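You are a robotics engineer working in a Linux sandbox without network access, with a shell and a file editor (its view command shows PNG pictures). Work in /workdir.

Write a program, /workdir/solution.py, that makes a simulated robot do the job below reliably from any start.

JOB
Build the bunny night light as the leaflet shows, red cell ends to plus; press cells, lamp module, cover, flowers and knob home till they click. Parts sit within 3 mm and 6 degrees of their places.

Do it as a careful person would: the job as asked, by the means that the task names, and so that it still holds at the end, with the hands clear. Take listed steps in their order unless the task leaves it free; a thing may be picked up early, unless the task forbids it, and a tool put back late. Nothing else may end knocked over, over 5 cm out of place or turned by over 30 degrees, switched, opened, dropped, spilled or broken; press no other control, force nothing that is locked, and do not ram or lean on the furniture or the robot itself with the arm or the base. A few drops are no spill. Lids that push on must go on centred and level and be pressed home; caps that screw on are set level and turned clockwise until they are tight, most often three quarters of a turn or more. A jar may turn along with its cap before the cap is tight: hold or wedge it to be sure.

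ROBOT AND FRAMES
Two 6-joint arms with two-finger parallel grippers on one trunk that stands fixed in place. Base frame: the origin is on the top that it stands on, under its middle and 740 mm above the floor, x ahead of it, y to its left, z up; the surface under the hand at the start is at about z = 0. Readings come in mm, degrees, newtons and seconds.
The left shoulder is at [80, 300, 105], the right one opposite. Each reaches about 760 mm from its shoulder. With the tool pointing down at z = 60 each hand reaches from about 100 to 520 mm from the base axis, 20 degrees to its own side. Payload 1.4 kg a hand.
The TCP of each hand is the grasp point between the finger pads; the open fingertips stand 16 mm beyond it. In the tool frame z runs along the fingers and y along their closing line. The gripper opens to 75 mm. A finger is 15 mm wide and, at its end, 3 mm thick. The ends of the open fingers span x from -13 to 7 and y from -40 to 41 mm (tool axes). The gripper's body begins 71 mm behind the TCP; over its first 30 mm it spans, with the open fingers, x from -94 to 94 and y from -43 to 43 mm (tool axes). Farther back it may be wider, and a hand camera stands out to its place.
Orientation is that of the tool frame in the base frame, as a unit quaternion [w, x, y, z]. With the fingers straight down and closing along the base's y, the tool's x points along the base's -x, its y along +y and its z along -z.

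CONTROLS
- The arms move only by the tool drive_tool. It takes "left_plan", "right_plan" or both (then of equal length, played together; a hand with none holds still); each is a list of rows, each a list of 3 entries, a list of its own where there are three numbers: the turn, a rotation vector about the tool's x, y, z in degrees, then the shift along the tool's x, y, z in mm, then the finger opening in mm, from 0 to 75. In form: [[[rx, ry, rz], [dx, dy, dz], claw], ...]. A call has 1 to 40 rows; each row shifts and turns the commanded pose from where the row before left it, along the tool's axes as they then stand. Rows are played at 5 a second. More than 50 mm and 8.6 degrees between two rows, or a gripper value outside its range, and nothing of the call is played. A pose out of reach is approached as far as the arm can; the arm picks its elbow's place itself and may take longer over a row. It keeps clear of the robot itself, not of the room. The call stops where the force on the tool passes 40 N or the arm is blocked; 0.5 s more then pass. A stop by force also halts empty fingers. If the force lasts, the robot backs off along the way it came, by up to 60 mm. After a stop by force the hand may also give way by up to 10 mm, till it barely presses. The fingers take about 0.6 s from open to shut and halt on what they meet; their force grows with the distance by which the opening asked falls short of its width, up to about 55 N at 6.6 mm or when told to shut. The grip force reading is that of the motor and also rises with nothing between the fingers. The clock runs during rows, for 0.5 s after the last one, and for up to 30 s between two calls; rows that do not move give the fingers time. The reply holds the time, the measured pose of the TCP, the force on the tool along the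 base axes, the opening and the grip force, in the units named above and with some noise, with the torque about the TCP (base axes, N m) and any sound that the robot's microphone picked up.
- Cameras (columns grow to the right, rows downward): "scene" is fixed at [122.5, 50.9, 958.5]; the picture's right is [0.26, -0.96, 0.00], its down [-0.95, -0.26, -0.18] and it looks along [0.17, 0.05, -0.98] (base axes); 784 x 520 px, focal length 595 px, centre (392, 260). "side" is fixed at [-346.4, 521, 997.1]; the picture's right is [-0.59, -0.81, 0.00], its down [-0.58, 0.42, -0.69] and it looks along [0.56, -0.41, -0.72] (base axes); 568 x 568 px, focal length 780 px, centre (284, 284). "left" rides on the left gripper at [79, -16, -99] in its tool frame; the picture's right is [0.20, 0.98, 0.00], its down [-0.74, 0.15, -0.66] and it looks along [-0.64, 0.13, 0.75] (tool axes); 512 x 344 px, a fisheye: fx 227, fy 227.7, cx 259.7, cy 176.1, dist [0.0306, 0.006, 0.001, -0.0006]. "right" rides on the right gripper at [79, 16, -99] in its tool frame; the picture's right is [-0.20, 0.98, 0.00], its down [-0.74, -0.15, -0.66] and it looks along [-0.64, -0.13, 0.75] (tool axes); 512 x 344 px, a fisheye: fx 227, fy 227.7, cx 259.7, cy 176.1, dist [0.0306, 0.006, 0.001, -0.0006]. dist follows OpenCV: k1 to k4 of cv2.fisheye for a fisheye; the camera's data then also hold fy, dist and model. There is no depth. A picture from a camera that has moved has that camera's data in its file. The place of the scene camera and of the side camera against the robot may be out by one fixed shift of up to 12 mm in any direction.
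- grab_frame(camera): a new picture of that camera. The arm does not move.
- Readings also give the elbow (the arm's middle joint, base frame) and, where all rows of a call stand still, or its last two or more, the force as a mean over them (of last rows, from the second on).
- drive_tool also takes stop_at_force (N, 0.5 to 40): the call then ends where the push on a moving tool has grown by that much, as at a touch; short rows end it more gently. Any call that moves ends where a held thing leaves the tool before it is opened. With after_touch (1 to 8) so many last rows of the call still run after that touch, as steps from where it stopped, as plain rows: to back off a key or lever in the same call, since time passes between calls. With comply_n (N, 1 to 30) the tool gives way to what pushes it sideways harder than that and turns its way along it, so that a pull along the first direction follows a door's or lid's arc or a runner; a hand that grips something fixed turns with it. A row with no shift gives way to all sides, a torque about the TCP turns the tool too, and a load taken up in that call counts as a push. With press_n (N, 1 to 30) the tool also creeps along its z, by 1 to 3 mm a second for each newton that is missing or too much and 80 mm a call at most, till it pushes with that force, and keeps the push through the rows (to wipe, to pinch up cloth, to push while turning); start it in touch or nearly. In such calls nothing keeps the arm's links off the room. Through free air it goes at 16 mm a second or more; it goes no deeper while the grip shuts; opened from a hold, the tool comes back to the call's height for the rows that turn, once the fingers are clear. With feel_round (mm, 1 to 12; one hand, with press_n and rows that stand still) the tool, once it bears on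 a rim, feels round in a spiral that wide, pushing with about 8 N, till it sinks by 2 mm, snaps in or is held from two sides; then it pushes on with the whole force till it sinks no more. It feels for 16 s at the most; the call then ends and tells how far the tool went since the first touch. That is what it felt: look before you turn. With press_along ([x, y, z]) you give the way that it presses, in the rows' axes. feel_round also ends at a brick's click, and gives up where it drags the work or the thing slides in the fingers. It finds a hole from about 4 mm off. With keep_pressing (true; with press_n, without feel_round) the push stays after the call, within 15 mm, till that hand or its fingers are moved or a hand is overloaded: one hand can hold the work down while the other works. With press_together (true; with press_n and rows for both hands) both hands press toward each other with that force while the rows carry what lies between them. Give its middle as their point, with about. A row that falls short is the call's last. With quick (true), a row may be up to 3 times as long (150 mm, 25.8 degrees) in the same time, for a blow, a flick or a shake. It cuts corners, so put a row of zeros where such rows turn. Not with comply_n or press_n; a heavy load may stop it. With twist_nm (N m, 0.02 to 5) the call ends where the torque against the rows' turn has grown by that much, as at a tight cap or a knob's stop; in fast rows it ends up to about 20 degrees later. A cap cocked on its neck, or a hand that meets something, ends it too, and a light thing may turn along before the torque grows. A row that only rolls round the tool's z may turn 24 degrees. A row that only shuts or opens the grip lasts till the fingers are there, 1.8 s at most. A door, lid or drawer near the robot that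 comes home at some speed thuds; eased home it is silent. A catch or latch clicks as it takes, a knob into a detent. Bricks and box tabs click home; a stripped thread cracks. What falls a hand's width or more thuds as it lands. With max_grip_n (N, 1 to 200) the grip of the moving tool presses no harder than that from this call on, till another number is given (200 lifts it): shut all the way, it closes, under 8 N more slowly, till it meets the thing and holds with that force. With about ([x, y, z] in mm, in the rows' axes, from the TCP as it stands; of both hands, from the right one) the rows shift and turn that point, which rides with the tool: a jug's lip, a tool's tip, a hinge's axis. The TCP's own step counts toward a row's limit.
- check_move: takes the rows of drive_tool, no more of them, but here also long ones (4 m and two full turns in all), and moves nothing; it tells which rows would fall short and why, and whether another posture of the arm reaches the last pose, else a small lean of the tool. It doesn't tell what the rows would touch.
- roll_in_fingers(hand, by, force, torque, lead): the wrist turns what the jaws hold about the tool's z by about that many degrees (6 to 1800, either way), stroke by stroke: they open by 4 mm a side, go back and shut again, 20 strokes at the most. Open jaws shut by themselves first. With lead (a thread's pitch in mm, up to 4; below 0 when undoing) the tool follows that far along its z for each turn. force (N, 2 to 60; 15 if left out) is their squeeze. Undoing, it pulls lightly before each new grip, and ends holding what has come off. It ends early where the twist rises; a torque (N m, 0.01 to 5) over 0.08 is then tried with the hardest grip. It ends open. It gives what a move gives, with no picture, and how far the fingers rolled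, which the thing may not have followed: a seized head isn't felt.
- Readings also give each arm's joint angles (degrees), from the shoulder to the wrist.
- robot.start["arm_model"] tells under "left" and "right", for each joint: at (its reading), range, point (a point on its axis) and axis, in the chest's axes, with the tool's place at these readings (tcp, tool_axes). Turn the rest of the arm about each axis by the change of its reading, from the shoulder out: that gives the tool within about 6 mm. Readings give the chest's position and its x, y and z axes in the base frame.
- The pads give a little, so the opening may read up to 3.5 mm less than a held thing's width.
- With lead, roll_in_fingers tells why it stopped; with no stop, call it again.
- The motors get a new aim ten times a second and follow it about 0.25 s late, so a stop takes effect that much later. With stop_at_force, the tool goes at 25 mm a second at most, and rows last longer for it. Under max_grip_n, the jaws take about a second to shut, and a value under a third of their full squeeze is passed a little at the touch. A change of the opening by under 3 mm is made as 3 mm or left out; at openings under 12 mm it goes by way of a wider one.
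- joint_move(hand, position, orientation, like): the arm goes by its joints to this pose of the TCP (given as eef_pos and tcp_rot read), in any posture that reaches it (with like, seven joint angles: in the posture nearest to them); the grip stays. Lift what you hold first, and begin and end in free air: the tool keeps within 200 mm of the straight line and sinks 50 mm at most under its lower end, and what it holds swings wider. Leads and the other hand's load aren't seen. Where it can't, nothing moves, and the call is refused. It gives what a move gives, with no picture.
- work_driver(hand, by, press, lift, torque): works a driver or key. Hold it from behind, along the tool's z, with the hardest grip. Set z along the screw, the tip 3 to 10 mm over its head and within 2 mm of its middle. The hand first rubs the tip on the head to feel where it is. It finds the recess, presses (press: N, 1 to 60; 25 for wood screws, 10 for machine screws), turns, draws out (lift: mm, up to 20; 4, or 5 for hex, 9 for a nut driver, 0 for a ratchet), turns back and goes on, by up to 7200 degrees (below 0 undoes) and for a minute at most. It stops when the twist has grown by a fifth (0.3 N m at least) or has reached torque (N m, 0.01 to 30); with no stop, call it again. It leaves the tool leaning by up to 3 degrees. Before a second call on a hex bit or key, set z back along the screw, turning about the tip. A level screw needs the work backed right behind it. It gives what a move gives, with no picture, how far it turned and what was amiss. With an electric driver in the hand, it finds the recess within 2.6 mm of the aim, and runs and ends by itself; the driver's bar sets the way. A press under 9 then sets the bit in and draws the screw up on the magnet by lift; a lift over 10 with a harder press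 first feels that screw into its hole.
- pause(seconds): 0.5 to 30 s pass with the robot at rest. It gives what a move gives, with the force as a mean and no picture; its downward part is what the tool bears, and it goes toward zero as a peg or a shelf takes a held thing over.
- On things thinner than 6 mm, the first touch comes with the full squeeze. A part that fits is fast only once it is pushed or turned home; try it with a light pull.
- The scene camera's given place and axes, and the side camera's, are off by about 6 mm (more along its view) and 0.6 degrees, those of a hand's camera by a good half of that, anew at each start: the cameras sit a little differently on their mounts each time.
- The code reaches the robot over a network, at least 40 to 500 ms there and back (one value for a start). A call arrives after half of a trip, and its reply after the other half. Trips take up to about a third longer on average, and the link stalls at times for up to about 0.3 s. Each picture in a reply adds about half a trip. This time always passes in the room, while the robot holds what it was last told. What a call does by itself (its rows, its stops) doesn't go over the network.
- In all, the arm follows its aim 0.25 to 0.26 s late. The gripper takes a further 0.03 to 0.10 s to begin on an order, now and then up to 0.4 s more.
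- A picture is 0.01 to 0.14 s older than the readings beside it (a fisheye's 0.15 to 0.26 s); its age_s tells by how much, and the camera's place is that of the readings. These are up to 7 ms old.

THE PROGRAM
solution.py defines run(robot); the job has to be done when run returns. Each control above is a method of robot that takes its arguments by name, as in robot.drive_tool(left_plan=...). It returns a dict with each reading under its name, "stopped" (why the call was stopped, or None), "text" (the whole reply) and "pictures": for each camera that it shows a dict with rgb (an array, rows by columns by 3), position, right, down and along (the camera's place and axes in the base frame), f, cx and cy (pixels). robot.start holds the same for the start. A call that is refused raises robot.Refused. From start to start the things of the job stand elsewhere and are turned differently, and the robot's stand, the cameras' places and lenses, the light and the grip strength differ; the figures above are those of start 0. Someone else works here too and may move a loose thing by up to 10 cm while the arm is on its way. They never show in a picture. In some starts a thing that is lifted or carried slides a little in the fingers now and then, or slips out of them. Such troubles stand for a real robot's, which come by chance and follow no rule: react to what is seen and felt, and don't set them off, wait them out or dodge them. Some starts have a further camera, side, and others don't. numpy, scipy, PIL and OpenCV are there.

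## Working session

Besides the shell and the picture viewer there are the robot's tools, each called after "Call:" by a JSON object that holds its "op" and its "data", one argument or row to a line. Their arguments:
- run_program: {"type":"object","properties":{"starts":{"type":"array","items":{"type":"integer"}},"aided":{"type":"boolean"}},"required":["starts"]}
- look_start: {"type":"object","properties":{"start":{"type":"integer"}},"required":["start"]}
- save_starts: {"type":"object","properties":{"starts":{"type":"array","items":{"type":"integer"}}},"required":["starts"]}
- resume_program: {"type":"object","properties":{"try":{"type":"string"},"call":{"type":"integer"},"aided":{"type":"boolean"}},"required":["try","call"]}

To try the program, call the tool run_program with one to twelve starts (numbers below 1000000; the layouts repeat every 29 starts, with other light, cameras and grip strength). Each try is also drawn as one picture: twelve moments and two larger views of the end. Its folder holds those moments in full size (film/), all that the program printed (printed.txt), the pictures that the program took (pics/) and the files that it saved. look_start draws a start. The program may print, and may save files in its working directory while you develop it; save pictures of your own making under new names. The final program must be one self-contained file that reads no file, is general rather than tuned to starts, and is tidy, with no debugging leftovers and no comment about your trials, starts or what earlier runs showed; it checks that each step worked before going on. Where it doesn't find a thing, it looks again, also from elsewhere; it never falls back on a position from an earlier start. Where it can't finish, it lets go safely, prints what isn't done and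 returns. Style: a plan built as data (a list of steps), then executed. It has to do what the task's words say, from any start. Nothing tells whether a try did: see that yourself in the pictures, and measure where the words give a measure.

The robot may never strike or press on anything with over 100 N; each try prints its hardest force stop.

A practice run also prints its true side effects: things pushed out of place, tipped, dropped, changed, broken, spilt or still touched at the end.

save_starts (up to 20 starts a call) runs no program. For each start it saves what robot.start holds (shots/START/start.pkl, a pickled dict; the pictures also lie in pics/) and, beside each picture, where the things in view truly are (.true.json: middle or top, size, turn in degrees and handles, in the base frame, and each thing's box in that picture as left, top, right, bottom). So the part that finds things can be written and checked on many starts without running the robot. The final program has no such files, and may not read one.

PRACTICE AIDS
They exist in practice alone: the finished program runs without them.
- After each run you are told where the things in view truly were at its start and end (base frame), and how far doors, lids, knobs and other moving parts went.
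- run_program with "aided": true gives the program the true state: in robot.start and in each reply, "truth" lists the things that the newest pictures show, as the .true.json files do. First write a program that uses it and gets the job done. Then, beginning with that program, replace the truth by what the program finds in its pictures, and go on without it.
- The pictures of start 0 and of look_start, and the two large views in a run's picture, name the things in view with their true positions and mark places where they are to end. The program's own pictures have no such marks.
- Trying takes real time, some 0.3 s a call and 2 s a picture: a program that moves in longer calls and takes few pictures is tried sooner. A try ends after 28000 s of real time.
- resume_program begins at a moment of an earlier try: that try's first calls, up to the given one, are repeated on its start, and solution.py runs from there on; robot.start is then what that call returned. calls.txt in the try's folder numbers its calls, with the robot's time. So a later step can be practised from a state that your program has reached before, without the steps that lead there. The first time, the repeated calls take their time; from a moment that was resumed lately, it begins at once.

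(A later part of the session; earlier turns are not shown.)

Call:
{"op": "run_program", "data": {
  "starts": [0,1,7,2],
  "aided": true
}}

```text
start 0: the program crashed; ended at 165 s after 78 calls; force stops 0; side effects: nl left is still touched; nl bunny is still touched; picture: runs/011_start0/film.png
truly, at the start (base frame, mm): night light base middle [306.0, 31.0, 29.0], turned -91.0 degrees; yellow diffuser middle [384.0, -213.0, 27.0], turned -85.0 degrees; hollow bunny shade middle [217.0, 200.0, 47.0], turned -71.0 degrees; battery cell middle [298.0, -117.0, 16.0], turned -87.0 degrees; battery cell middle [343.0, -115.0, 16.0], turned -87.0 degrees; lamp module middle [319.0, -211.0, 25.0], turned -87.0 degrees; green lamp cover middle [381.0, 245.0, 32.0], turned -89.0 degrees; wooden dimmer knob middle [397.0, -147.0, 18.0], turned -87.0 degrees; pink flower peg middle [450.0, -103.0, 16.0], turned -87.0 degrees; pink flower peg middle [454.0, -158.0, 16.0], turned -87.0 degrees; pink flower peg middle [457.0, -213.0, 16.0], turned -87.0 degrees; night light cover board middle [331.0, 245.0, 5.0], turned -89.0 degrees; night light fittings board middle [376.0, -168.0, 6.0], turned -87.0 degrees; night light leaflet middle [609.0, 37.0, 133.0], turned -82.0 degrees
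truly, at the end (base frame, mm): night light base middle [306.0, 31.0, 29.0], turned -91.0 degrees; yellow diffuser middle [306.0, 30.0, 64.0], turned -60.0 degrees; hollow bunny shade middle [217.0, 205.0, 47.0], turned -62.0 degrees; battery cell middle [298.0, -117.0, 16.0], turned -87.0 degrees; battery cell middle [343.0, -115.0, 16.0], turned -87.0 degrees; lamp module middle [319.0, -211.0, 25.0], turned -87.0 degrees; green lamp cover middle [306.0, 31.0, 37.0], turned -91.0 degrees; wooden dimmer knob middle [397.0, -147.0, 18.0], turned -87.0 degrees; pink flower peg middle [450.0, -103.0, 16.0], turned -87.0 degrees; pink flower peg middle [454.0, -158.0, 16.0], turned -87.0 degrees; pink flower peg middle [457.0, -213.0, 16.0], turned -87.0 degrees; night light cover board middle [331.0, 245.0, 5.0], turned -89.0 degrees; night light fittings board middle [376.0, -168.0, 6.0], turned -87.0 degrees; night light leaflet middle [609.0, 37.0, 133.0], turned -82.0 degrees
 41 25.3 [383.0, -213.0, 51.0] yaw -85.0 tilt 1 z [34.0, 69.0]
18 over base jump [-2.4  0.9 -2.9 -0.4  0.1  0.1] base0.93 cell0.92 mat0.98 tray0.98
19 hover jump [-1.6  0.7 -0.9 -0.1 -0.1  0.2] base0.91 cell0.91 mat1.00 tray1.00
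  slide [ 0.  -0.1  0.1  0.4 -0.4  0. ] 0.77 43
    hover est [-1.3 -0.2 24.3] ang [ 0.2 -0.1  0.4] F [-0.8, -0.6, -0.5] | true [305.0, 33.0, 87.0] 0 [69.0, 105.0] base [306.0, 31.0] -91.0
  offset 0
    land est [ 1.2 -0.4  0.4] ang [-0.3 -0.   0.1] F [0.9, -0.5, 3.0] | true [306.0, 30.0, 64.0] 0 [46.0, 81.0] base [306.0, 31.0] -91.0
    F3 est [ 0.9 -0.3  0.5] ang [-0.3  0.1  0.1] F [-0.1, -0.6, 3.2] | true [307.0, 30.0, 64.0] 0 [46.0, 81.0] base [306.0, 31.0] -91.0
21 pressed jump [ 0.1 -0.2 -0.1  0.  -0.  -0.1] base0.78 cell0.75 mat1.00 tray1.00
    end est [ 1.1 -0.2  0.4] ang [-0.3  0.1  0.1] F [-0.1, -0.6, 3.2] | true [307.0, 30.0, 64.0] 0 [46.0, 81.0] base [306.0, 31.0] -91.0
  RESULT diffuser 0 False
22 left jump [ 0.4 -0.2 -0.9 -0.1 -0.1 -0.2] base0.78 cell0.89 mat0.98 tray0.96
   [306.0, 30.0, 64.0] yaw -60.0 tilt 0 z [46.0, 81.0] | base [306.0, 31.0, 29.0] yaw -91.0 tilt 0 z [0.0, 58.0]
[-207.6 -206.  -204.6 -203.3 -202.  -200.9 -200.  -199.1 -198.5 -198.  -197.8 -115.2 -110.9 -106.9 -103.   -99.4  -95.9  -92.7  -89.6  -86.7  -84.   -81.4]
(180, 0)
23 over bunny jump [-0.2  9.5 -4.   0.4  0.3  0.7] base0.29 mat0.77 bunny0.19
24 above jump [-0.1  0.7  0.  -0.1 -0.3  0.1] base0.35 mat0.81 bunny0.12
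  !! 78 ["left hand out of reach, approached as far as the arm can: row 16 (row 16: the arm would meet the robot's body; short by 4.0 mm and 1.0 degrees)"]
Traceback (most recent call last):
  File "solution.py", line 1028, in run
    park(b,R);bunny(b);do(b,L,'cover');park(b,L);do(b,R,'diffuser',forces=(3,));park(b,R);bunny2(b);park(b,L)
                                                                                          ~~~~~~^^^
  File "solution.py", line 1006, in bunny2
    pick(b,L,c,G[k],46,66,15)
    ~~~~^^^^^^^^^^^^^^^^^^^^^
  File "solution.py", line 931, in pick
    a.settle(part.T@G,1);look(b,a,'at');print('  miss',gap(part.T@G,a.T))
    ~~~~~~~~^^^^^^^^^^^^
  File "solution.py", line 753, in settle
    raise Setback("the %s arm was stopped" % self.side)
<run_path>.Setback: the left arm was stopped

start 1: the program crashed; ended at 265 s after 129 calls; force stops 0; side effects: nl flower1 is still touched; picture: runs/011_start1/film.png
truly, at the start (base frame, mm): night light base middle [300.0, 64.0, 29.0], turned -92.0 degrees; yellow diffuser middle [355.0, -188.0, 27.0], turned -86.0 degrees; hollow bunny shade middle [245.0, 249.0, 47.0], turned 56.0 degrees; battery cell middle [272.0, -90.0, 16.0], turned -88.0 degrees; battery cell middle [317.0, -89.0, 16.0], turned -88.0 degrees; lamp module middle [290.0, -185.0, 25.0], turned -88.0 degrees; green lamp cover middle [395.0, 299.0, 32.0], turned -91.0 degrees; wooden dimmer knob middle [370.0, -122.0, 18.0], turned -88.0 degrees; pink flower peg middle [425.0, -80.0, 16.0], turned -88.0 degrees; pink flower peg middle [426.0, -135.0, 16.0], turned -88.0 degrees; pink flower peg middle [428.0, -190.0, 16.0], turned -88.0 degrees; night light cover board middle [345.0, 300.0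, 5.0], turned -91.0 degrees; night light fittings board middle [349.0, -143.0, 6.0], turned -88.0 degrees; night light leaflet middle [621.0, 69.0, 133.0], turned -87.0 degrees
truly, at the end (base frame, mm): night light base middle [296.0, 67.0, 29.0], turned -92.0 degrees; yellow diffuser middle [355.0, -188.0, 27.0], turned -86.0 degrees; hollow bunny shade middle [245.0, 249.0, 47.0], turned 56.0 degrees; battery cell middle [272.0, -90.0, 16.0], turned -88.0 degrees; battery cell middle [317.0, -89.0, 16.0], turned -88.0 degrees; lamp module middle [294.0, 67.0, 39.0], turned 89.0 degrees; green lamp cover middle [403.0, 300.0, 32.0], turned -92.0 degrees; wooden dimmer knob middle [370.0, -122.0, 18.0], turned -88.0 degrees; pink flower peg middle [364.0, -11.0, 103.0], turned -44.0 degrees; pink flower peg middle [426.0, -135.0, 16.0], turned -88.0 degrees; pink flower peg middle [428.0, -190.0, 16.0], turned -88.0 degrees; night light fittings board middle [348.0, -143.0, 6.0], turned -88.0 degrees; night light cover board middle [345.0, 300.0, 5.0], turned -91.0 degrees; night light leaflet middle [621.0, 69.0, 133.0], turned -87.0 degrees
11.784311982459826
29 over flower jump [-1.3 -4.2 -0.6  0.5 -0.3 -0.2] diffuser0.47 cell0.85 knob0.76 flower0.71 flower0.73 flower0.78 tray0.86
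30 above jump [-0.7  0.3 -0.7 -0.1 -0.1 -0. ] diffuser0.64 cell0.67 knob0.86 flower0.82 flower0.72 flower0.69 tray0.99
31 at jump [-0.2 -0.1 -0.5  0.  -0.1 -0. ] diffuser0.59 cell0.65 knob0.78 flower0.70 flower0.56 flower0.65 tray0.98
  miss [ 0.6  0.1  0.6  0.1 -0.3 -0. ]
  width 20.5 51.6
32 shut jump [ 0.  0. -0. -0. -0.  0.] diffuser0.63 cell0.68 knob0.84 flower0.67 flower0.64 flower0.72 tray0.99
  shifted [-0.1 -0.1 -0.  -0.  -0.  -0.3] [424.0, -80.0, 16.0] yaw -88.0 tilt 0 z [3.0, 29.0]
  grip err [ 0.7 -0.6  0.5  0.2  0.2  0.3]
33 lifted jump [-0.5 -0.6 -0.3 -0.  -0.1  0. ] diffuser0.60 cell0.62 knob0.73 flower0.75 flower0.68 tray0.99
  slide [ 0.   0.   0.1 -0.2 -0.5  0. ] 0.6 94 20.5 [422.0, -82.0, 37.0] yaw -88.0 tilt 1 z [24.0, 51.0]
  !! 127 ['right hand out of reach, approached as far as the arm can: row 12 (row 12: the arm would meet the other arm; short by 6.0 mm and 3.0 degrees)']
34 over base jump [-0.2  0.6 -1.4 -0.1 -0.1 -0.2] base0.05 diffuser0.36 cell0.86 knob0.84 flower0.76 flower0.70 mat0.45 tray0.82
  !! 129 ['right hand out of reach, approached as far as the arm can: row 1 (row 1: the arm would meet the other arm; short by 9.0 mm and 5.0 degrees)']
Traceback (most recent call last):
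  File "solution.py", line 1030, in run
    park(b,L);do(b,R,'lamp',offs=O);park(b,R);do(b,L,'cover',offs=(4,3,2,1,0,0));park(b,L);do(b,R,'flower',offs=O)
                                                                                           ~~^^^^^^^^^^^^^^^^^^^^^
  File "solution.py", line 984, in do
    G,sym=plan(a,c,base.T@S,z,yaws,syms,hov);pick(b,a,c,G,w,up,F);seat(b,a,c,S@sym,entry,clear,side=100*(n=='cover'),**k)
                                                                  ~~~~^^^^^^^^^^^^^^^^^^^^^^^^^^^^^^^^^^^^^^^^^^^^^^^^^^^
  File "solution.py", line 954, in seat
    a.settle(at(clear),.6);v=look(b,a,'hover');g=held(b,a,v,[1,1,1,2,2,2]);print('  slide',gap(a.grip,g),round(part.seen,2),part.edges);rel('hover')
    ~~~~~~~~^^^^^^^^^^^^^^
  File "solution.py", line 753, in settle
    raise Setback("the %s arm was stopped" % self.side)
<run_path>.Setback: the right arm was stopped

start 7: the program ran to its end; ended at 435 s after 190 calls; force stops 0; side effects: none; picture: runs/011_start7/film.png
truly, at the start (base frame, mm): night light base middle [260.0, 7.0, 29.0], turned 105.0 degrees; yellow diffuser middle [387.0, -229.0, 27.0], turned -81.0 degrees; hollow bunny shade middle [273.0, 186.0, 47.0], turned 101.0 degrees; battery cell middle [296.0, -139.0, 16.0], turned -83.0 degrees; battery cell middle [340.0, -134.0, 16.0], turned -83.0 degrees; lamp module middle [322.0, -232.0, 25.0], turned -83.0 degrees; green lamp cover middle [385.0, 254.0, 32.0], turned -83.0 degrees; wooden dimmer knob middle [396.0, -163.0, 18.0], turned -83.0 degrees; pink flower peg middle [447.0, -116.0, 16.0], turned -83.0 degrees; pink flower peg middle [453.0, -171.0, 16.0], turned -83.0 degrees; pink flower peg middle [460.0, -226.0,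 16.0], turned -83.0 degrees; night light cover board middle [336.0, 248.0, 5.0], turned -83.0 degrees; night light fittings board middle [377.0, -185.0, 6.0], turned -83.0 degrees; night light leaflet middle [628.0, 36.0, 133.0], turned -90.0 degrees
truly, at the end (base frame, mm): night light base middle [294.0, 20.0, 29.0], turned 98.0 degrees; yellow diffuser middle [387.0, -229.0, 27.0], turned -81.0 degrees; hollow bunny shade middle [266.0, 113.0, 22.0], turned -101.0 degrees; battery cell middle [296.0, -139.0, 16.0], turned -83.0 degrees; battery cell middle [340.0, -134.0, 16.0], turned -83.0 degrees; lamp module middle [294.0, 20.0, 39.0], turned 100.0 degrees; green lamp cover middle [263.0, -9.0, 42.0], turned 113.0 degrees; wooden dimmer knob middle [320.0, 73.0, 56.0], turned 4.0 degrees; pink flower peg middle [447.0, -116.0, 16.0], turned -83.0 degrees; pink flower peg middle [453.0, -171.0, 16.0], turned -83.0 degrees; pink flower peg middle [460.0, -226.0, 16.0], turned -83.0 degrees; night light cover board middle [337.0, 250.0, 5.0], turned -83.0 degrees; night light fittings board middle [376.0, -185.0, 6.0], turned -83.0 degrees; night light leaflet middle [628.0, 36.0, 133.0], turned -90.0 degrees
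  0.4 -0.2] F [0.0, -1.3, 2.2] | true [319.0, 70.0, 66.0] 0 [57.0, 75.0] base [294.0, 20.0] 98.0
    F14 est [-4.  -0.1  6.8] ang [ 0.3  0.4 -0.2] F [-0.9, -1.4, 15.7] | true [319.0, 70.0, 66.0] 1 [57.0, 75.0] base [294.0, 20.0] 98.0
    F22 est [-5.  -1.5  4.4] ang [-0.3  0.7 -0.3] F [-1.0, -1.1, 22.8] | true [319.0, 70.0, 66.0] 1 [57.0, 75.0] base [294.0, 20.0] 98.0
    F30 est [-6.5 -2.1 -2.4] ang [-0.6  1.  -0.3] F [-1.2, -0.4, 28.1] | true [318.0, 70.0, 66.0] 1 [57.0, 75.0] base [294.0, 20.0] 98.0
  offset 0.8
    land est [-2.7 -0.2  8.9] ang [-0.3  0.6  0.2] F [-0.3, 0.9, -0.5] | true [318.0, 72.0, 67.0] 0 [58.0, 75.0] base [294.0, 20.0] 98.0
    F14 est [-4.3  0.3  6. ] ang [0.4 0.6 0.1] F [-0.5, -1.2, 12.7] | true [318.0, 71.0, 66.0] 1 [57.0, 75.0] base [294.0, 20.0] 98.0
    F22 est [-5.3 -0.4  3.6] ang [-0.3  0.9 -0.2] F [-1.5, 0.0, 21.2] | true [318.0, 72.0, 66.0] 1 [57.0, 75.0] base [294.0, 20.0] 98.0
    F30 est [-6.5 -1.4 -2.4] ang [-0.9  1.4 -0.2] F [-1.2, 0.9, 27.3] | true [318.0, 71.0, 66.0] 1 [57.0, 75.0] base [294.0, 20.0] 98.0
  offset 0
    land est [-1.6 -1.2  8.1] ang [-0.7  0.6 -0. ] F [-0.1, 1.2, 3.9] | true [320.0, 71.0, 66.0] 0 [57.0, 75.0] base [294.0, 20.0] 98.0
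    F14 est [-2.1 -1.1  5.6] ang [0.2 0.4 0.2] F [-0.1, -0.6, 13.4] | true [320.0, 71.0, 66.0] 1 [57.0, 75.0] base [294.0, 20.0] 98.0
    F22 est [-3.5 -2.   3. ] ang [-0.4  0.7 -0. ] F [-1.1, -0.1, 22.7] | true [320.0, 71.0, 66.0] 1 [57.0, 75.0] base [294.0, 20.0] 98.0
    F30 est [-4.9 -2.5 -2.7] ang [-1.   1.3 -0.1] F [-1.9, 0.8, 27.2] | true [320.0, 71.0, 66.0] 1 [57.0, 75.0] base [294.0, 20.0] 98.0
  offset 0
    land est [-1.   0.1  4.2] ang [-0.7  0.7 -0. ] F [0.5, 0.3, 0.5] | true [320.0, 72.0, 62.0] 0 [53.0, 70.0] base [294.0, 20.0] 98.0
    F14 est [-2.9  0.8 -3. ] ang [-0.1  0.9  0.3] F [0.3, -0.9, 11.6] | true [320.0, 72.0, 57.0] 1 [48.0, 66.0] base [294.0, 20.0] 98.0
  !! 185 ['heard: snap']
    F22 est [-3.6  0.6 -6. ] ang [-0.6  1.1  0.3] F [0.6, 1.5, 19.4] | true [320.0, 73.0, 56.0] 0 [47.0, 65.0] base [294.0, 20.0] 98.0
42 pressed jump [-0.1  1.1  1.9  0.6 -0.2  0.2] base0.16 bunny0.00 mat0.76 tray0.08
    end est [-3.5  1.9 -4. ] ang [-0.   0.9  0.5] F [0.6, 1.5, 19.4] | true [320.0, 73.0, 56.0] 0 [47.0, 65.0] base [294.0, 20.0] 98.0
  RESULT knob 0 True
43 left jump [ 0.4 -1.2 -2.1 -0.6  0.1 -0.2] base0.08 bunny0.00 cell0.80 mat0.89 tray0.39
   [320.0, 73.0, 56.0] yaw 4.0 tilt 0 z [48.0, 65.0] | base [294.0, 20.0, 29.0] yaw 98.0 tilt 0 z [0.0, 58.0]

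start 2: the program ran to its end; ended at 379 s after 149 calls; force stops 0; side effects: none; picture: runs/011_start2/film.png
truly, at the start (base frame, mm): night light base middle [309.0, 2.0, 29.0], turned -96.0 degrees; yellow diffuser middle [370.0, -274.0, 27.0], turned -87.0 degrees; hollow bunny shade middle [267.0, 140.0, 47.0], turned -154.0 degrees; battery cell middle [288.0, -176.0, 16.0], turned -88.0 degrees; battery cell middle [333.0, -175.0, 16.0], turned -88.0 degrees; lamp module middle [305.0, -271.0, 25.0], turned -88.0 degrees; green lamp cover middle [417.0, 204.0, 32.0], turned -90.0 degrees; wooden dimmer knob middle [386.0, -209.0, 18.0], turned -88.0 degrees; pink flower peg middle [440.0, -167.0, 16.0], turned -88.0 degrees; pink flower peg middle [442.0, -222.0, 16.0], turned -88.0 degrees; pink flower peg middle [443.0, -277.0, 16.0], turned -88.0 degrees; night light fittings board middle [364.0, -229.0, 6.0], turned -88.0 degrees; night light cover board middle [367.0, 204.0, 5.0], turned -90.0 degrees; night light leaflet middle [633.0, 84.0, 133.0], turned -81.0 degrees
truly, at the end (base frame, mm): night light base middle [338.0, 7.0, 29.0], turned -99.0 degrees; yellow diffuser middle [370.0, -274.0, 27.0], turned -87.0 degrees; hollow bunny shade middle [267.0, 140.0, 47.0], turned -154.0 degrees; battery cell middle [288.0, -176.0, 16.0], turned -88.0 degrees; battery cell middle [333.0, -175.0, 16.0], turned -88.0 degrees; lamp module middle [345.0, 9.0, 44.0], turned 83.0 degrees; green lamp cover middle [301.0, -2.0, 51.0], turned -95.0 degrees; wooden dimmer knob middle [280.0, -37.0, 69.0], turned -14.0 degrees; pink flower peg middle [440.0, -167.0, 16.0], turned -88.0 degrees; pink flower peg middle [442.0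, -222.0, 16.0], turned -88.0 degrees; pink flower peg middle [443.0, -277.0, 16.0], turned -88.0 degrees; night light fittings board middle [364.0, -229.0, 6.0], turned -88.0 degrees; night light cover board middle [367.0, 204.0, 5.0], turned -90.0 degrees; night light leaflet middle [633.0, 84.0, 133.0], turned -81.0 degrees
  1.1  0.7 -0.1  0.   0.3] base0.06 diffuser0.62 bunny0.18 cell0.93 cell0.95 flower0.54 flower0.61 tray0.83 mat0.93
43 hover jump [-0.6  0.7  0.7  0.2  0.1  0. ] base0.06 diffuser0.81 bunny0.21 cell0.96 cell0.93 tray0.86 mat0.95
  slide [ 0.4 -0.   0.4 -0.2 -1.2  0. ] 0.53 43
    hover est [-5.4  2.7 26. ] ang [1.8 0.5 0.1] F [-1.5, 0.1, 10.0] | true [291.0, -33.0, 81.0] 2 [72.0, 90.0] base [338.0, 7.0] -99.0
  offset 2.5
    land est [-5.8  2.9 25.2] ang [2.4 0.7 0.2] F [-2.9, 2.4, 19.9] | true [290.0, -32.0, 80.0] 2 [71.0, 89.0] base [338.0, 7.0] -99.0
  !! 122 ['the right tool went since the first touch: [0.3, 0.3, 1.4]']
    felt est [-6.1  1.3 27. ] ang [-2.5  2.4 -0.1] F [-2.3, 1.8, 9.1] | true [290.0, -33.0, 82.0] 4 [72.0, 91.0] base [338.0, 7.0] -99.0
    jm est [-7.4  1.2 27.9] ang [-2.4  2.7  0.1] F [0.2, 0.3, 0.7] | true [290.0, -33.0, 82.0] 4 [72.0, 91.0] base [338.0, 7.0] -99.0
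  offset 2
    land est [-7.6  2.3 25.3] ang [2.2 0.9 0.3] F [-2.9, 0.1, 11.5] | true [289.0, -33.0, 80.0] 2 [71.0, 89.0] base [338.0, 7.0] -99.0
  !! 131 ['the right tool went since the first touch: [0.0, -0.7, 0.5]']
    felt est [-8.6  0.6 25.8] ang [0.3 3.5 0.9] F [-2.8, -1.0, 7.8] | true [288.0, -34.0, 80.0] 3 [71.0, 90.0] base [338.0, 7.0] -99.0
    jm est [-9.1  0.5 26.9] ang [0.4 3.9 1. ] F [0.3, 0.7, 0.5] | true [288.0, -34.0, 81.0] 4 [71.0, 90.0] base [338.0, 7.0] -99.0
  offset 0
    land est [-8.8  1.3 24.8] ang [1.6 1.1 0.5] F [-2.4, 0.3, 12.3] | true [287.0, -34.0, 79.0] 2 [71.0, 88.0] base [338.0, 7.0] -99.0
  !! 140 ['the right tool went since the first touch: [-0.3, -6.5, -6.9]', 'stopped in row 3 (right hand): it sank and bears again, or is held from two sides; the commanded pose is now the measured one']
    felt est [-8.  -5.3 18.3] ang [1.5 0.2 0.5] F [-0.7, 0.4, 1.2] | true [287.0, -40.0, 73.0] 7 [63.0, 83.0] base [338.0, 7.0] -99.0
    jm est [-8.2 -5.2 18.5] ang [1.5 0.3 0.5] F [0.3, 0.3, 1.3] | true [287.0, -40.0, 73.0] 7 [63.0, 83.0] base [338.0, 7.0] -99.0
53 pressed jump [ 0.3 -0.6 -0.2 -0.  -0.1 -0.2] base0.05 diffuser0.62 bunny0.30 cell0.86 cell0.89 tray0.96 mat0.92
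    end est [-8.4 -5.1 18.4] ang [1.5 0.2 0.6] F [0.8, -0.4, 1.9] | true [287.0, -40.0, 73.0] 7 [63.0, 83.0] base [338.0, 7.0] -99.0
  RESULT knob 0 False
54 left jump [ 0.9 -0.1 -0.2 -0.  -0.1 -0.1] base0.05 diffuser0.59 bunny0.22 cell0.91 cell0.91 tray0.85 mat0.94
   [280.0, -37.0, 69.0] yaw -14.0 tilt 16 z [57.0, 81.0] | base [338.0, 7.0, 29.0] yaw -99.0 tilt 0 z [0.0, 58.0]
```

```bash
cd /workdir; sed -n 1,45p runs/011_start0/printed.txt | cut -c1-200 | grep -v -E '^[0-9]+ (above|at|shut|lifted)'; echo ======; sed -n '/over lamp/,/over flower/p' runs/011_start1/printed.txt | cut -c1-200 | grep -v -E '^[0-9]+ (above|at|shut|lifted)'
```

```text
left fingers True [ 1.1  1.6 -2.8  0.1 -0.2 -0.2]
0 start jump [-1.2  0.7  2.5 -1.6  3.2 -0.2] base0.96 cover0.93 mat0.98
right fingers True [-2.8 -2.2  2.3  0.3 -0.3 -0. ]
1 start jump [ 2.2  0.5  1.1  0.5 -1.2 -0.6] diffuser0.37 cell0.79 lamp0.50 knob0.47 flower0.79 flower0.88 flower0.73 tray1.00
no view -100 55
no view -60 45
no view -60 70
no view -20 45
no view 20 45
no view 20 65
no view 60 40
no view 100 40
no view 100 65
no view 140 50
no view 180 60
no view -140 55
plan (150, 0, 0) 14.538765773042954
2 over cover jump [-1.1  1.9 -1.7  0.2  0.3  0.1] cover0.77 mat0.99 bunny0.72
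  miss [ 1.  -0.4  0.4 -0.1  0.1 -0.2]
  width 39.2 54.7
  shifted [ 0.7 -0.6  0.   0.  -0.1 -0. ] [381.0, 245.0, 32.0] yaw -89.0 tilt 0 z [9.0, 55.0]
  grip err [-0.  -0.2  0.4  0.2 -0.2 -0.3]
  slide [-0.1 -0.  -0.1  0.2 -0.1  0.1] 0.79 410 39.2 [380.0, 245.0, 53.0] yaw -89.0 tilt 1 z [29.0, 78.0]
7 side jump [-0.7  2.5  0.3  0.4 -0.   0.7] base0.27 mat0.52
8 side2 jump [-0.1 -0.2 -0.1 -0.   0.1 -0.1] base0.28 mat0.50 tray0.00
9 hover jump [ 1.9  7.9 -2.4  0.6  0.1 -0.5] base0.48 flower0.70 mat0.72 tray0.97 bunny0.39
  slide [-0.5  0.1  0.3  0.1 -0.2 -0.2] 0.74 407
    hover est [-9.5  2.2 52.7] ang [ 0.6  0.2 -1.2] F [-0.1, 0.3, -1.5] | true [312.0, 40.0, 89.0] 1 [65.0, 113.0] base [306.0, 31.0] -91.0
  offset 0
    land est [-0.5 -0.9  2.2] ang [ 0.2  0.7 -0.6] F [-0.8, -0.6, 0.3] | true [307.0, 32.0, 40.0] 2 [14.0, 65.0] base [306.0, 31.0] -91.0
    F14 est [-0.3 -2.  -1.2] ang [ 0.4  0.1 -0.3] F [-1.9, 0.4, 13.4] | true [307.0, 31.0, 38.0] 0 [15.0, 61.0] base [306.0, 31.0] -91.0
  !! 33 ['heard: snap']
    F22 est [-0.  -3.7 -3.1] ang [ 0.3  0.3 -0.2] F [-1.8, -0.5, 20.4] | true [306.0, 31.0, 37.0] 0 [14.0, 60.0] base [306.0, 31.0] -91.0
11 pressed jump [ 0.  -0.3  0.2 -0.2 -0.  -0.1] base0.32 mat0.24 tray0.90 bunny0.53
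    end est [ 0.1 -3.8 -2.9] ang [ 0.1  0.3 -0.8] F [-1.8, -0.5, 20.4] | true [306.0, 31.0, 37.0] 0 [14.0, 60.0] base [306.0, 31.0] -91.0
  RESULT cover 0 True
12 left jump [ 1.6  2.1 -1.4  0.8 -0.1  0.3] base0.70 flower0.77 mat0.92 tray0.76 bunny0.61
   [306.0, 31.0, 37.0] yaw -91.0 tilt 0 z [14.0, 60.0] | base [306.0, 31.0, 29.0] yaw -91.0 tilt 0 z [0.0, 58.0]
plan (0, 0, 30) 8.694151465993457
13 over diffuser jump [-2.  -1.3  0.2 -0.3 -0.6 -0.2] diffuser0.31 cell0.80 cell0.79 lamp0.89 flower0.84 flower0.85 tray1.00
======
2 over lamp jump [-2.7  1.7  0.   0.8 -1.6 -0.4] base0.79 diffuser0.29 cell0.79 cell0.71 lamp0.90 knob0.80 flower0.68 flower0.65 tray0.99
  miss [-0.5 -0.1 -1.1 -0.1  0.2  0.4]
  width 14.5 51.1
  shifted [ 0.1 -0.6 -0.  -0.  -0.   0.1] [290.0, -185.0, 25.0] yaw -88.0 tilt 0 z [2.0, 48.0]
  grip err [-0.7 -0.5 -1.1 -0.1 -0.1  0.3]
  slide [ 0.2 -0.2  0.3  0.6 -0.7  0.2] 0.59 97 14.5 [288.0, -186.0, 50.0] yaw -88.0 tilt 1 z [27.0, 73.0]
7 over base jump [-2.1  0.6 -3.3 -0.8  0.4  0.4] base0.25 bunny0.19 cell0.37 cell0.34 cover0.56 mat0.76 tray0.23
8 hover jump [-1.5  1.1  0.4 -0.5 -0.1  0.2] base0.36 bunny0.25 cell0.33 cell0.25 cover0.67 mat0.75 tray0.18
  slide [ 0.4 -0.1  0.2  0.1 -0.2  0.1] 0.41 96
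    hover est [ 0.8  1.  12.5] ang [-0.5 -0.1  0.3] F [-0.4, -0.7, 0.1] | true [296.0, 70.0, 47.0] 1 [24.0, 70.0] base [300.0, 64.0] -92.0
  offset 2.4
    land est [3.  3.9 8.5] ang [ 0.6 -0.9 -0.8] F [-0.6, -0.7, 4.5] | true [296.0, 67.0, 47.0] 2 [24.0, 70.0] base [300.0, 64.0] -92.0
    F14 est [1.6 4.2 6.9] ang [1.2 0.3 0.3] F [-1.4, -0.7, 15.0] | true [297.0, 66.0, 47.0] 2 [24.0, 70.0] base [300.0, 64.0] -92.0
    F22 est [-0.2  5.2  4.5] ang [0.7 0.9 0.3] F [-1.1, 0.5, 24.0] | true [297.0, 66.0, 47.0] 2 [24.0, 70.0] base [300.0, 64.0] -92.0
    F30 est [-2.2  6.3 -0.2] ang [0.  1.4 0.1] F [-1.2, 0.6, 28.9] | true [297.0, 66.0, 47.0] 2 [24.0, 70.0] base [300.0, 64.0] -92.0
  offset 1.8
    land est [-0.1  0.2  6.5] ang [ 0.  -0.4 -0.1] F [0.3, -0.2, 2.7] | true [300.0, 63.0, 45.0] 1 [22.0, 68.0] base [300.0, 63.0] -92.0
    F14 est [-1.7  1.2  2.4] ang [ 0.4 -0.1  0.3] F [-1.3, -1.9, 12.7] | true [300.0, 63.0, 42.0] 1 [19.0, 66.0] base [300.0, 63.0] -92.0
  !! 33 ['heard: snap']
    F22 est [-3.3  2.4 -2.7] ang [-0.7  0.6  0. ] F [-0.8, 1.8, 22.0] | true [300.0, 63.0, 39.0] 0 [16.0, 62.0] base [300.0, 63.0] -92.0
11 pressed jump [ 2.1  2.6  2.8  0.8 -0.4 -0. ] base0.70 bunny0.27 cell0.65 cell0.67 cover0.80 mat0.97 tray0.99
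    end est [-0.1  0.1  0.1] ang [ 0.1  0.2 -0.1] F [-0.8, 1.8, 22.0] | true [300.0, 63.0, 39.0] 0 [16.0, 62.0] base [300.0, 63.0] -92.0
  RESULT lamp 1.8 True
12 left jump [-2.1 -1.5 -3.4 -0.9  0.2 -0.1] base0.71 bunny0.38 cell0.85 cell0.75 cover0.68 mat0.71 tray1.00
   [300.0, 63.0, 39.0] yaw 88.0 tilt 1 z [16.0, 62.0] | base [300.0, 63.0, 29.0] yaw -92.0 tilt 0 z [0.0, 58.0]
plan (150, 0, 0) 10.874597353535094
13 over cover jump [-0.7  1.5  0.2 -0.1 -0.7 -0.1] bunny0.69 cover0.84 mat1.00
  miss [ 0.6 -0.7  0.1  0.1 -0.2 -0.2]
  width 39.2 51.0
  shifted [ 0.6 -0.5 -0.   0.  -0.1  0.1] [395.0, 298.0, 32.0] yaw -91.0 tilt 0 z [9.0, 55.0]
  grip err [-0.1  0.2  0.1 -0.   0.1 -0.2]
  slide [-0.1 -0.1 -0.   0.1 -0.2 -0. ] 0.79 412 39.2 [392.0, 298.0, 51.0] yaw -91.0 tilt 1 z [26.0, 76.0]
  !! 50 ['stopped in row 4 (left hand): the held thing left the tool; the commanded pose is now the measured one']
18 side jump [-0.2  0.9  0.3  0.2  0.1  0. ] bunny0.49 mat0.98
19 side2 jump [-0.2 -2.9  2.3  0.1 -0.3 -0.1] base0.84 mat1.00 tray1.00
20 hover jump [ 0.3  0.3 -1.1 -0.   0.1 -0. ] base1.00 bunny0.49 flower0.69 tray0.86
  slide [-0.5  0.2  0.   0.1  0.5 -0.1] 0.0 422
    hover est [-1.2  0.1 53.5] ang [-0.   0.4  0. ] F [-0.1, 0.1, 0.7] | true [403.0, 300.0, 32.0] 0 [9.0, 55.0] base [300.0, 63.0] -92.0
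  offset 4
    land est [6.5 5.1 8.5] ang [-0.4 -1.   0.1] F [0.9, -1.6, 3.8] | true [403.0, 300.0, 32.0] 0 [9.0, 55.0] base [300.0, 63.0] -92.0
    F14 est [5.2 6.  6.6] ang [-0.6 -1.6 -0. ] F [1.9, 0.6, 15.9] | true [403.0, 300.0, 32.0] 0 [9.0, 55.0] base [300.0, 63.0] -92.0
    F22 est [3.4 4.2 4.1] ang [ 0.1 -1.  -0. ] F [0.2, 0.0, 23.9] | true [403.0, 300.0, 32.0] 0 [9.0, 55.0] base [300.0, 63.0] -92.0
    F30 est [2.2 3.4 0.6] ang [ 0.5 -0.9 -0. ] F [0.7, 0.9, 29.0] | true [403.0, 300.0, 32.0] 0 [9.0, 55.0] base [300.0, 63.0] -92.0
  offset 3
    land est [6.2 4.8 8.6] ang [-0.7 -0.9  0.1] F [1.0, -1.0, 1.6] | true [403.0, 300.0, 32.0] 0 [9.0, 55.0] base [300.0, 63.0] -92.0
    F14 est [5.3 5.5 7.2] ang [-0.9 -1.5  0.1] F [1.5, 1.1, 16.2] | true [403.0, 300.0, 32.0] 0 [9.0, 55.0] base [300.0, 63.0] -92.0
    F22 est [4.3 3.3 4.9] ang [-0.5 -1.2 -0.2] F [1.6, -1.0, 23.6] | true [403.0, 300.0, 32.0] 0 [9.0, 55.0] base [300.0, 63.0] -92.0
    F30 est [2.6 2.9 1. ] ang [-0.2 -1.1 -0. ] F [0.8, -0.5, 27.5] | true [403.0, 300.0, 32.0] 0 [9.0, 55.0] base [300.0, 63.0] -92.0
  offset 2
    land est [4.3 4.6 9.5] ang [-0.5 -1.   0.4] F [2.3, -1.0, 1.7] | true [403.0, 300.0, 32.0] 0 [9.0, 55.0] base [300.0, 63.0] -92.0
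    F14 est [3.8 6.1 7.1] ang [-0.8 -1.9  0.3] F [1.0, 0.4, 14.9] | true [403.0, 300.0, 32.0] 0 [9.0, 55.0] base [300.0, 63.0] -92.0
    F22 est [2.1 4.7 4.5] ang [-0.3 -1.5  0.2] F [1.3, -0.2, 22.5] | true [403.0, 300.0, 32.0] 0 [9.0, 55.0] base [300.0, 63.0] -92.0
    F30 est [1.7 3.5 0.9] ang [-0.1 -1.5 -0. ] F [1.3, -0.3, 28.4] | true [403.0, 300.0, 32.0] 0 [9.0, 55.0] base [300.0, 63.0] -92.0
  offset 1
    land est [2.1 4.4 9.3] ang [-0.5 -1.1  0.3] F [0.1, -1.2, 2.9] | true [403.0, 300.0, 32.0] 0 [9.0, 55.0] base [299.0, 64.0] -92.0
    F14 est [1.7 6.1 7. ] ang [-0.9 -1.9  0.2] F [1.3, 0.2, 17.2] | true [403.0, 300.0, 32.0] 0 [9.0, 55.0] base [299.0, 64.0] -92.0
    F22 est [0.3 3.7 3.7] ang [-0.3 -1.3  0.1] F [2.3, -0.2, 22.7] | true [403.0, 300.0, 32.0] 0 [9.0, 55.0] base [299.0, 64.0] -92.0
    F30 est [-0.4  3.4  1.2] ang [-0.1 -1.2  0.2] F [2.0, -0.9, 30.6] | true [403.0, 300.0, 32.0] 0 [9.0, 55.0] base [299.0, 64.0] -92.0
  offset 0
    land est [0.7 2.8 9.4] ang [-0.3 -0.7  0.1] F [1.2, -1.6, 4.1] | true [403.0, 300.0, 32.0] 0 [9.0, 55.0] base [299.0, 64.0] -92.0
    F14 est [0.2 3.9 7.9] ang [-0.7 -1.8 -0. ] F [1.3, -1.3, 16.1] | true [403.0, 300.0, 32.0] 0 [9.0, 55.0] base [299.0, 64.0] -92.0
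    F22 est [-0.8  3.   4.9] ang [-0.3 -1.5 -0. ] F [4.2, -0.5, 23.4] | true [403.0, 300.0, 32.0] 0 [9.0, 55.0] base [299.0, 64.0] -92.0
    F30 est [-1.8  3.3  1.2] ang [-0.  -1.3  0.1] F [2.1, -0.7, 29.7] | true [403.0, 300.0, 32.0] 0 [9.0, 55.0] base [299.0, 64.0] -92.0
  offset 0
    land est [0.6 3.  9.3] ang [-0.5 -0.9 -0. ] F [0.9, -2.7, 3.0] | true [403.0, 300.0, 32.0] 0 [9.0, 55.0] base [298.0, 65.0] -92.0
    F14 est [-0.5  3.3  7.7] ang [-0.7 -1.4  0.1] F [0.7, -1.7, 16.2] | true [403.0, 300.0, 32.0] 0 [9.0, 55.0] base [298.0, 65.0] -92.0
    F22 est [-1.   2.5  3.4] ang [-0.3 -1.2  0.2] F [2.4, -0.1, 22.8] | true [403.0, 300.0, 32.0] 0 [9.0, 55.0] base [298.0, 65.0] -92.0
    F30 est [-1.5  2.3  1.1] ang [-0.3 -1.3  0.2] F [2.7, -0.8, 28.1] | true [403.0, 300.0, 32.0] 0 [9.0, 55.0] base [298.0, 65.0] -92.0
27 pressed jump [ 0.2  0.1 -0.1 -0.  -0.   0.1] bunny0.14 flower0.73 mat0.91 tray0.98
    end est [2.1 5.4 8.7] ang [-1.6 -2.1  0.3] F [1.8, -1.2, 4.1] | true [403.0, 300.0, 32.0] 0 [9.0, 55.0] base [298.0, 65.0] -92.0
  RESULT cover 0 False
28 left jump [-0.1  0.7 -0.5  0.2  0.2 -0.1] base0.00 bunny0.44 mat0.95 tray0.99
   [403.0, 300.0, 32.0] yaw -92.0 tilt 0 z [9.0, 55.0] | base [296.0, 67.0, 29.0] yaw -92.0 tilt 0 z [0.0, 58.0]
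  !! 112 ['left hand out of reach, approached as far as the arm can: row 2 (row 2: joint 4 at its end (1 is at the shoulder); short by 3.0 mm and 0.0 degrees)']
plan (60, 10, 120) 11.784311982459826
29 over flower jump [-1.3 -4.2 -0.6  0.5 -0.3 -0.2] diffuser0.47 cell0.85 knob0.76 flower0.71 flower0.73 flower0.78 tray0.86
```

```bash
cd /workdir && sed -n '/over lamp/,/over knob/p' runs/011_start7/printed.txt | cut -c1-180 | grep -v -E '^[0-9]+ (above|at|shut|lifted)|F22|F30' | head -70; echo =====;  sed -n '/over lamp/,/over knob/p' runs/011_start2/printed.txt | cut -c1-180 | grep -v -E '^[0-9]+ (above|at|shut|lifted)' | head -52
```

```text
2 over lamp jump [-1.7 -2.6 -1.4 -0.4  0.2 -0.5] diffuser0.63 cell0.87 cell0.60 lamp0.82 knob0.92 flower0.84 flower0.87 tray1.00
  miss [-0.7  0.4 -0.7  0.   0.   0.1]
  width 14.6 53.5
  shifted [-0.3 -0.4  0.  -0.1 -0.  -0.9] [321.0, -232.0, 25.0] yaw -83.0 tilt 0 z [2.0, 48.0]
  grip err [-0.9 -0.2 -0.5  0.  -0.1  1.1]
  slide [-0.1 -0.  -0.  -0.  -0.2 -0.1] 0.72 80 14.6 [319.0, -232.0, 50.0] yaw -83.0 tilt 1 z [27.0, 73.0]
7 over base jump [ 1.4 -5.5 -1.8 -0.9  0.4 -0.3] base0.87 cover1.00 mat1.00 tray0.57
8 hover jump [-0.1  0.2 -0.5  0.1 -0.1  0.1] base0.85 cover1.00 mat0.88
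  slide [-0.1 -0.  -0.  -0.2 -0.1 -0.2] 0.38 79
    hover est [ 0.9 -0.4 11.3] ang [ 0.2 -0.   0.1] F [0.5, 0.4, -0.7] | true [260.0, 8.0, 51.0] 0 [28.0, 74.0] base [260.0, 7.0] 105.0
  offset 2.4
    land est [1.8 1.4 5.9] ang [ 0.5 -0.1  0.3] F [0.9, -0.7, -0.2] | true [258.0, 8.0, 46.0] 0 [23.0, 69.0] base [260.0, 7.0] 105.0
    F14 est [2.3 1.5 1. ] ang [ 0.7 -0.3  0.4] F [-0.8, -2.1, 12.5] | true [259.0, 8.0, 43.0] 1 [20.0, 66.0] base [259.0, 8.0] 105.0
  !! 24 ['heard: snap']
10 pressed jump [ 1.8 -1.3  1.9 -0.1 -0.3 -0.1] base0.86 cover1.00 mat1.00
    end est [ 0.9  0.  -1.4] ang [ 0.1 -0.2  0.2] F [0.5, 0.3, 19.5] | true [259.0, 8.0, 39.0] 1 [16.0, 62.0] base [259.0, 8.0] 105.0
  RESULT lamp 2.4 True
11 left jump [-1.2  0.5 -2.2 -0.1  0.2  0.1] base0.80 cover0.93 mat0.92 tray1.00
   [259.0, 8.0, 39.0] yaw 106.0 tilt 1 z [16.0, 62.0] | base [259.0, 8.0, 29.0] yaw 105.0 tilt 0 z [0.0, 58.0]
plan (255, 0, 0) -64.8379569798384
12 over cover jump [-2.3 -3.9  1.3 -0.2 -1.4  0.3] cover0.72 mat0.99 tray1.00
  miss [  2.6  -0.4  12.1  28.2 -17.4  44.2]
  width 13.4 53.1
  shifted [-0. -0.  0.  0. -0.  0.] [388.0, 264.0, 32.0] yaw -83.0 tilt 0 z [9.0, 55.0]
  grip err [-30.7   6.5  -1.6 -29.3 -14.8  44.6]
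  slide [-0.   0.1  0.  -0.1 -0.1 -0. ] 0.01 230 5.8 [392.0, 271.0, 32.0] yaw -90.0 tilt 0 z [9.0, 55.0]
17 side jump [-0.8  1.2  2.6 -0.2 -0.7 -0.1] base0.46 diffuser0.43 cell0.91 cell0.94 knob1.00 flower0.59 flower0.60 flower0.65 tray0.99
18 side2 jump [-1.3 -0.3  0.8  0.1  0.  -0.2] base0.54 diffuser0.45 cell0.82 cell0.91 knob1.00 flower0.59 flower0.55 flower0.66 tray1.00
19 hover jump [-2.3 -0.6 -0.6  0.4  0.2 -0.3] base0.20 diffuser0.50 cell0.51 cell0.27 knob0.87 flower0.74 flower0.60 flower0.66 tray0.80
  slide [-0.  -0.4 -0.2 -0.8 -0.6  0.8] 0.13 220
    hover est [-2.6 -3.9 55.2] ang [-0.2 -0.7 -0.1] F [0.4, -1.2, -2.0] | true [265.0, -14.0, 90.0] 15 [44.0, 136.0] base [274.0, 11.0] 92.0
  offset 4
    land est [-15.1   5.3  20.6] ang [-3.7 -1.4 -0.7] F [-0.7, -2.2, 4.6] | true [262.0, -21.0, 56.0] 18 [12.0, 100.0] base [274.0, 11.0] 92.0
    F14 est [-13.6   6.3  15.2] ang [-4. -1. -1.] F [-1.1, 0.3, 18.6] | true [262.0, -21.0, 54.0] 19 [12.0, 96.0] base [274.0, 11.0] 92.0
  offset 3
    land est [-5.  13.5 13. ] ang [-1.5  1.1 -1.5] F [-3.1, -3.9, 2.7] | true [254.0, -13.0, 48.0] 18 [6.0, 89.0] base [283.0, 11.0] 98.0
    F14 est [-5.  13.9  8.6] ang [-2.1  1.2 -1.6] F [-4.8, -1.7, 16.3] | true [254.0, -13.0, 46.0] 20 [0.0, 92.0] base [283.0, 11.0] 98.0
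  offset 2
    land est [ 0.   8.1 10.5] ang [-0.4  0.8 -0.7] F [-3.6, -4.2, 3.6] | true [258.0, -7.0, 45.0] 20 [0.0, 91.0] base [288.0, 16.0] 98.0
    F14 est [0.8 7.5 8.6] ang [-0.9  0.8 -0.6] F [-4.6, 0.3, 18.8] | true [258.0, -7.0, 45.0] 20 [0.0, 91.0] base [288.0, 16.0] 98.0
  offset 1
    land est [ 1.7  3.8 10.4] ang [ 0.2  0.3 -0.3] F [-2.7, -1.3, 4.8] | true [262.0, -4.0, 45.0] 20 [0.0, 91.0] base [292.0, 19.0] 98.0
    F14 est [2.4 2.8 8.5] ang [-0.3 -0.1 -0.2] F [-3.4, -0.7, 18.6] | true [262.0, -4.0, 45.0] 20 [0.0, 91.0] base [292.0, 19.0] 98.0
  offset 0
    land est [ 2.   2.  10.6] ang [ 0.2  0.4 -0.2] F [-4.4, -3.0, 4.6] | true [263.0, -4.0, 45.0] 20 [0.0, 91.0] base [293.0, 20.0] 98.0
    F14 est [2.7 1.2 8.6] ang [ 0.1  0.2 -0.1] F [-5.5, 0.7, 19.8] | true [263.0, -4.0, 45.0] 20 [0.0, 91.0] base [293.0, 20.0] 98.0
  offset 0
    land est [ 1.3  1.2 10.2] ang [ 0.3  0.1 -0.1] F [-4.5, -3.5, 5.2] | true [264.0, -4.0, 45.0] 20 [0.0, 91.0] base [293.0, 20.0] 98.0
    F14 est [1.8 0.8 7.3] ang [-0.4  0.1 -0.2] F [-5.4, 1.4, 18.8] | true [264.0, -4.0, 45.0] 20 [0.0, 91.0] base [293.0, 20.0] 98.0
26 pressed jump [-0.4 -0.1  0.2 -0.  -0.  -0.1] diffuser0.37 cell0.89 cell0.95 knob1.00 flower0.74 flower0.62 flower0.76 tray0.72
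    end est [ 0.6  1.7 10.3] ang [-0.8  0.6  0. ] F [-3.4, -2.1, 1.6] | true [264.0, -4.0, 45.0] 20 [0.0, 91.0] base [293.0, 20.0] 98.0
  RESULT cover 0 False
27 left jump [ 0.6  0.6  0.   0.3 -0.2  0.1] base0.07 diffuser0.43 cell0.88 cell0.93 knob1.00 flower0.76 flower0.63 flower0.67 tray0.66
   [264.0, -3.0, 45.0] yaw 97.0 tilt 20 z [0.0, 90.0] | base [294.0, 20.0, 29.0] yaw 98.0 tilt 0 z [0.0, 58.0]
plan (150, 0, 270) 10.99163901269469
28 over knob jump [ 0.4 -1.   1.6 -0.   0.2 -0.1] base0.09 diffuser0.29 bunny0.00 cell0.73 cell0.79 knob0.69 flower0.79 flower0.75 flower0.85 tray1.00
=====
2 over lamp jump [-1.5 -0.  -2.4 -0.2  0.6 -0.1] diffuser0.62 cell0.74 cell0.84 lamp0.93 knob0.60 flower0.89 flower0.85 flower0.83 tray1.00
  miss [ 0.1 -0.1 -0.3 -0.1  0.   0. ]
  width 14.7 53.8
  shifted [-0.1 -0.3 -0.  -0.1 -0.   0.1] [305.0, -271.0, 25.0] yaw -88.0 tilt 0 z [2.0, 48.0]
  grip err [-0.1 -0.3 -0.2 -0.  -0.1 -0.1]
  slide [-0.1 -0.1 -0.1  0.3 -0.6  0.3] 0.74 84 14.7 [305.0, -271.0, 50.0] yaw -88.0 tilt 1 z [27.0, 72.0]
7 over base jump [0. 0. 0. 0. 0. 0.] base0.39 bunny0.07 cover0.12 mat0.16
8 hover jump [ 3.1 -5.2 -2.  -0.6  0.1 -1.2] base0.39 cover0.69 mat0.94
  slide [-0.2 -0.1 -0.1  0.1 -0.   0.1] 0.27 85
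    hover est [-5.4 -4.   9.2] ang [-0.7  0.1 -1.3] F [0.2, -0.7, -1.3] | true [314.0, -7.0, 52.0] 2 [28.0, 75.0] base [309.0, 2.0] -96.0
  offset 2.5
    land est [-5.6 -0.7  6.8] ang [-0.7  0.4  0.8] F [-1.0, -0.5, 0.6] | true [309.0, -3.0, 47.0] 1 [24.0, 70.0] base [309.0, 2.0] -96.0
  !! 23 ['the right tool went since the first touch: [1.3, 0.2, 0.0]']
    felt est [-5.2 -2.2  6.8] ang [-0.2  0.3  0.7] F [-0.5, 0.0, 6.9] | true [310.0, -3.0, 47.0] 1 [24.0, 70.0] base [309.0, 2.0] -96.0
    jm est [-5.2 -2.1  7.1] ang [-0.4  0.2  0.8] F [0.1, 0.3, 2.4] | true [310.0, -3.0, 47.0] 1 [24.0, 70.0] base [309.0, 2.0] -96.0
  offset 2
    land est [-2.6 -0.9  6.7] ang [-0.1  0.  -0.1] F [-0.2, 0.8, 2.5] | true [309.0, 0.0, 47.0] 1 [24.0, 70.0] base [309.0, 2.0] -96.0
  !! 32 ['the right tool went since the first touch: [0.9, 0.1, 0.0]']
    felt est [-2.2 -1.8  6.8] ang [ 0.4 -0.1 -0.4] F [-1.9, -0.7, 7.0] | true [310.0, 0.0, 47.0] 1 [24.0, 70.0] base [309.0, 2.0] -96.0
    jm est [-2.9 -1.4  7. ] ang [ 0.2 -0.  -0.4] F [-0.7, 1.8, 1.9] | true [310.0, -1.0, 47.0] 1 [24.0, 70.0] base [309.0, 2.0] -96.0
  offset 0
    land est [-0.6 -0.8  5.2] ang [-0.3  0.3 -0.1] F [-0.2, 0.4, 1.3] | true [310.0, 2.0, 45.0] 2 [22.0, 69.0] base [309.0, 2.0] -96.0
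  !! 40 ['the right tool went since the first touch: [0.2, 0.2, -2.6]']
    felt est [-0.7 -0.8  1.7] ang [-0.7  0.7  0.4] F [-1.8, 0.2, 8.3] | true [310.0, 2.0, 42.0] 2 [19.0, 65.0] base [309.0, 2.0] -96.0
    jm est [-0.8 -0.7  2. ] ang [-0.8  0.6  0.5] F [-0.4, 1.0, 3.0] | true [310.0, 2.0, 42.0] 2 [19.0, 65.0] base [309.0, 2.0] -96.0
18 pressed jump [ 0.2 -0.2 -0.2 -0.  -0.1 -0.1] base0.79 cover0.99 mat0.98
    end est [-0.7 -0.7  1.8] ang [-0.7  0.6  0.5] F [-1.3, 0.5, 2.9] | true [310.0, 2.0, 42.0] 2 [19.0, 65.0] base [309.0, 2.0] -96.0
  RESULT lamp 0 False
19 left jump [ 0.4  0.1 -0.4 -0.1 -0.1 -0. ] base0.75 bunny0.06 cover0.97 mat0.98
   [310.0, 2.0, 42.0] yaw 86.0 tilt 2 z [19.0, 65.0] | base [309.0, 2.0, 29.0] yaw -96.0 tilt 0 z [0.0, 58.0]
plan (45, 5, 0) 5.372772957266605
20 over cover jump [-5.4 -1.9 -3.8 -0.6 -0.7  1.1] base0.75 diffuser0.69 bunny0.38 cell0.91 cell0.77 cover0.85 tray0.97 mat1.00
  miss [-0.4 -0.7  0.1  0.1 -0.1 -0.4]
  width 38.4 54.2
  shifted [-0.4 -0.3  0.  -0.1  0.  -0. ] [416.0, 204.0, 32.0] yaw -90.0 tilt 0 z [9.0, 55.0]
  grip err [ 0.2  0.2 -0.   0.  -0.  -0.4]
  slide [-0.1 -0.  -0.   0.  -0.1  0. ] 0.76 440 38.4 [412.0, 205.0, 51.0] yaw -90.0 tilt 1 z [26.0, 76.0]
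25 side jump [0. 0. 0. 0. 0. 0.] base0.18 tray0.05 mat0.03
26 side2 jump [0. 0. 0. 0. 0. 0.] base0.19 tray0.00 mat0.03
27 hover jump [-5.  -1.3  0.  -0.   0.5 -0.7] base0.00 cell0.54 cell0.38 tray0.71 mat0.19
  slide [-0.1 -0.1  0.2  0.  -0.3 -0. ] 0.66 438
    hover est [-1.5  5.1 52.8] ang [ 0.2 -1.1 -0.7] F [-0.3, -0.2, -1.8] | true [310.0, -7.0, 84.0] 2 [58.0, 110.0] base [338.0, 7.0] -99.0
  offset 3
    land est [ 4.5  1.4 26.6] ang [-0.7 -2.4 -0.1] F [-2.4, 0.5, 11.6] | true [307.0, -12.0, 59.0] 4 [32.0, 86.0] base [338.0, 7.0] -99.0
  !! 79 ['the left tool went since the first touch: [0.4, -0.9, -0.3]']
    felt est [ 4.4  1.2 26.9] ang [ 1.5 -1.9 -0.6] F [0.0, 0.0, 9.7] | true [307.0, -12.0, 58.0] 4 [30.0, 87.0] base [338.0, 7.0] -99.0
    jm est [ 3.5  2.1 27.4] ang [ 1.7 -2.2 -0.8] F [-0.9, -1.5, 1.5] | true [307.0, -12.0, 58.0] 4 [29.0, 87.0] base [338.0, 7.0] -99.0
  offset 0
    land est [ 9.2  6.4 22.3] ang [-2.1 -2.4 -0.9] F [-1.2, -0.4, 14.6] | true [310.0, -12.0, 58.0] 4 [30.0, 87.0] base [338.0, 7.0] -99.0
  !! 88 ['the left tool went since the first touch: [0.3, -0.2, 0.3]']
    felt est [ 9.6  4.5 23.5] ang [ 0.7 -1.7 -0.2] F [1.3, -1.4, 10.3] | true [310.0, -10.0, 59.0] 3 [31.0, 87.0] base [338.0, 7.0] -99.0
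    jm est [ 9.4  5.1 23.4] ang [ 0.7 -2.1 -0.3] F [-1.0, -0.6, 3.9] | true [310.0, -10.0, 59.0] 3 [30.0, 87.0] base [338.0, 7.0] -99.0
```

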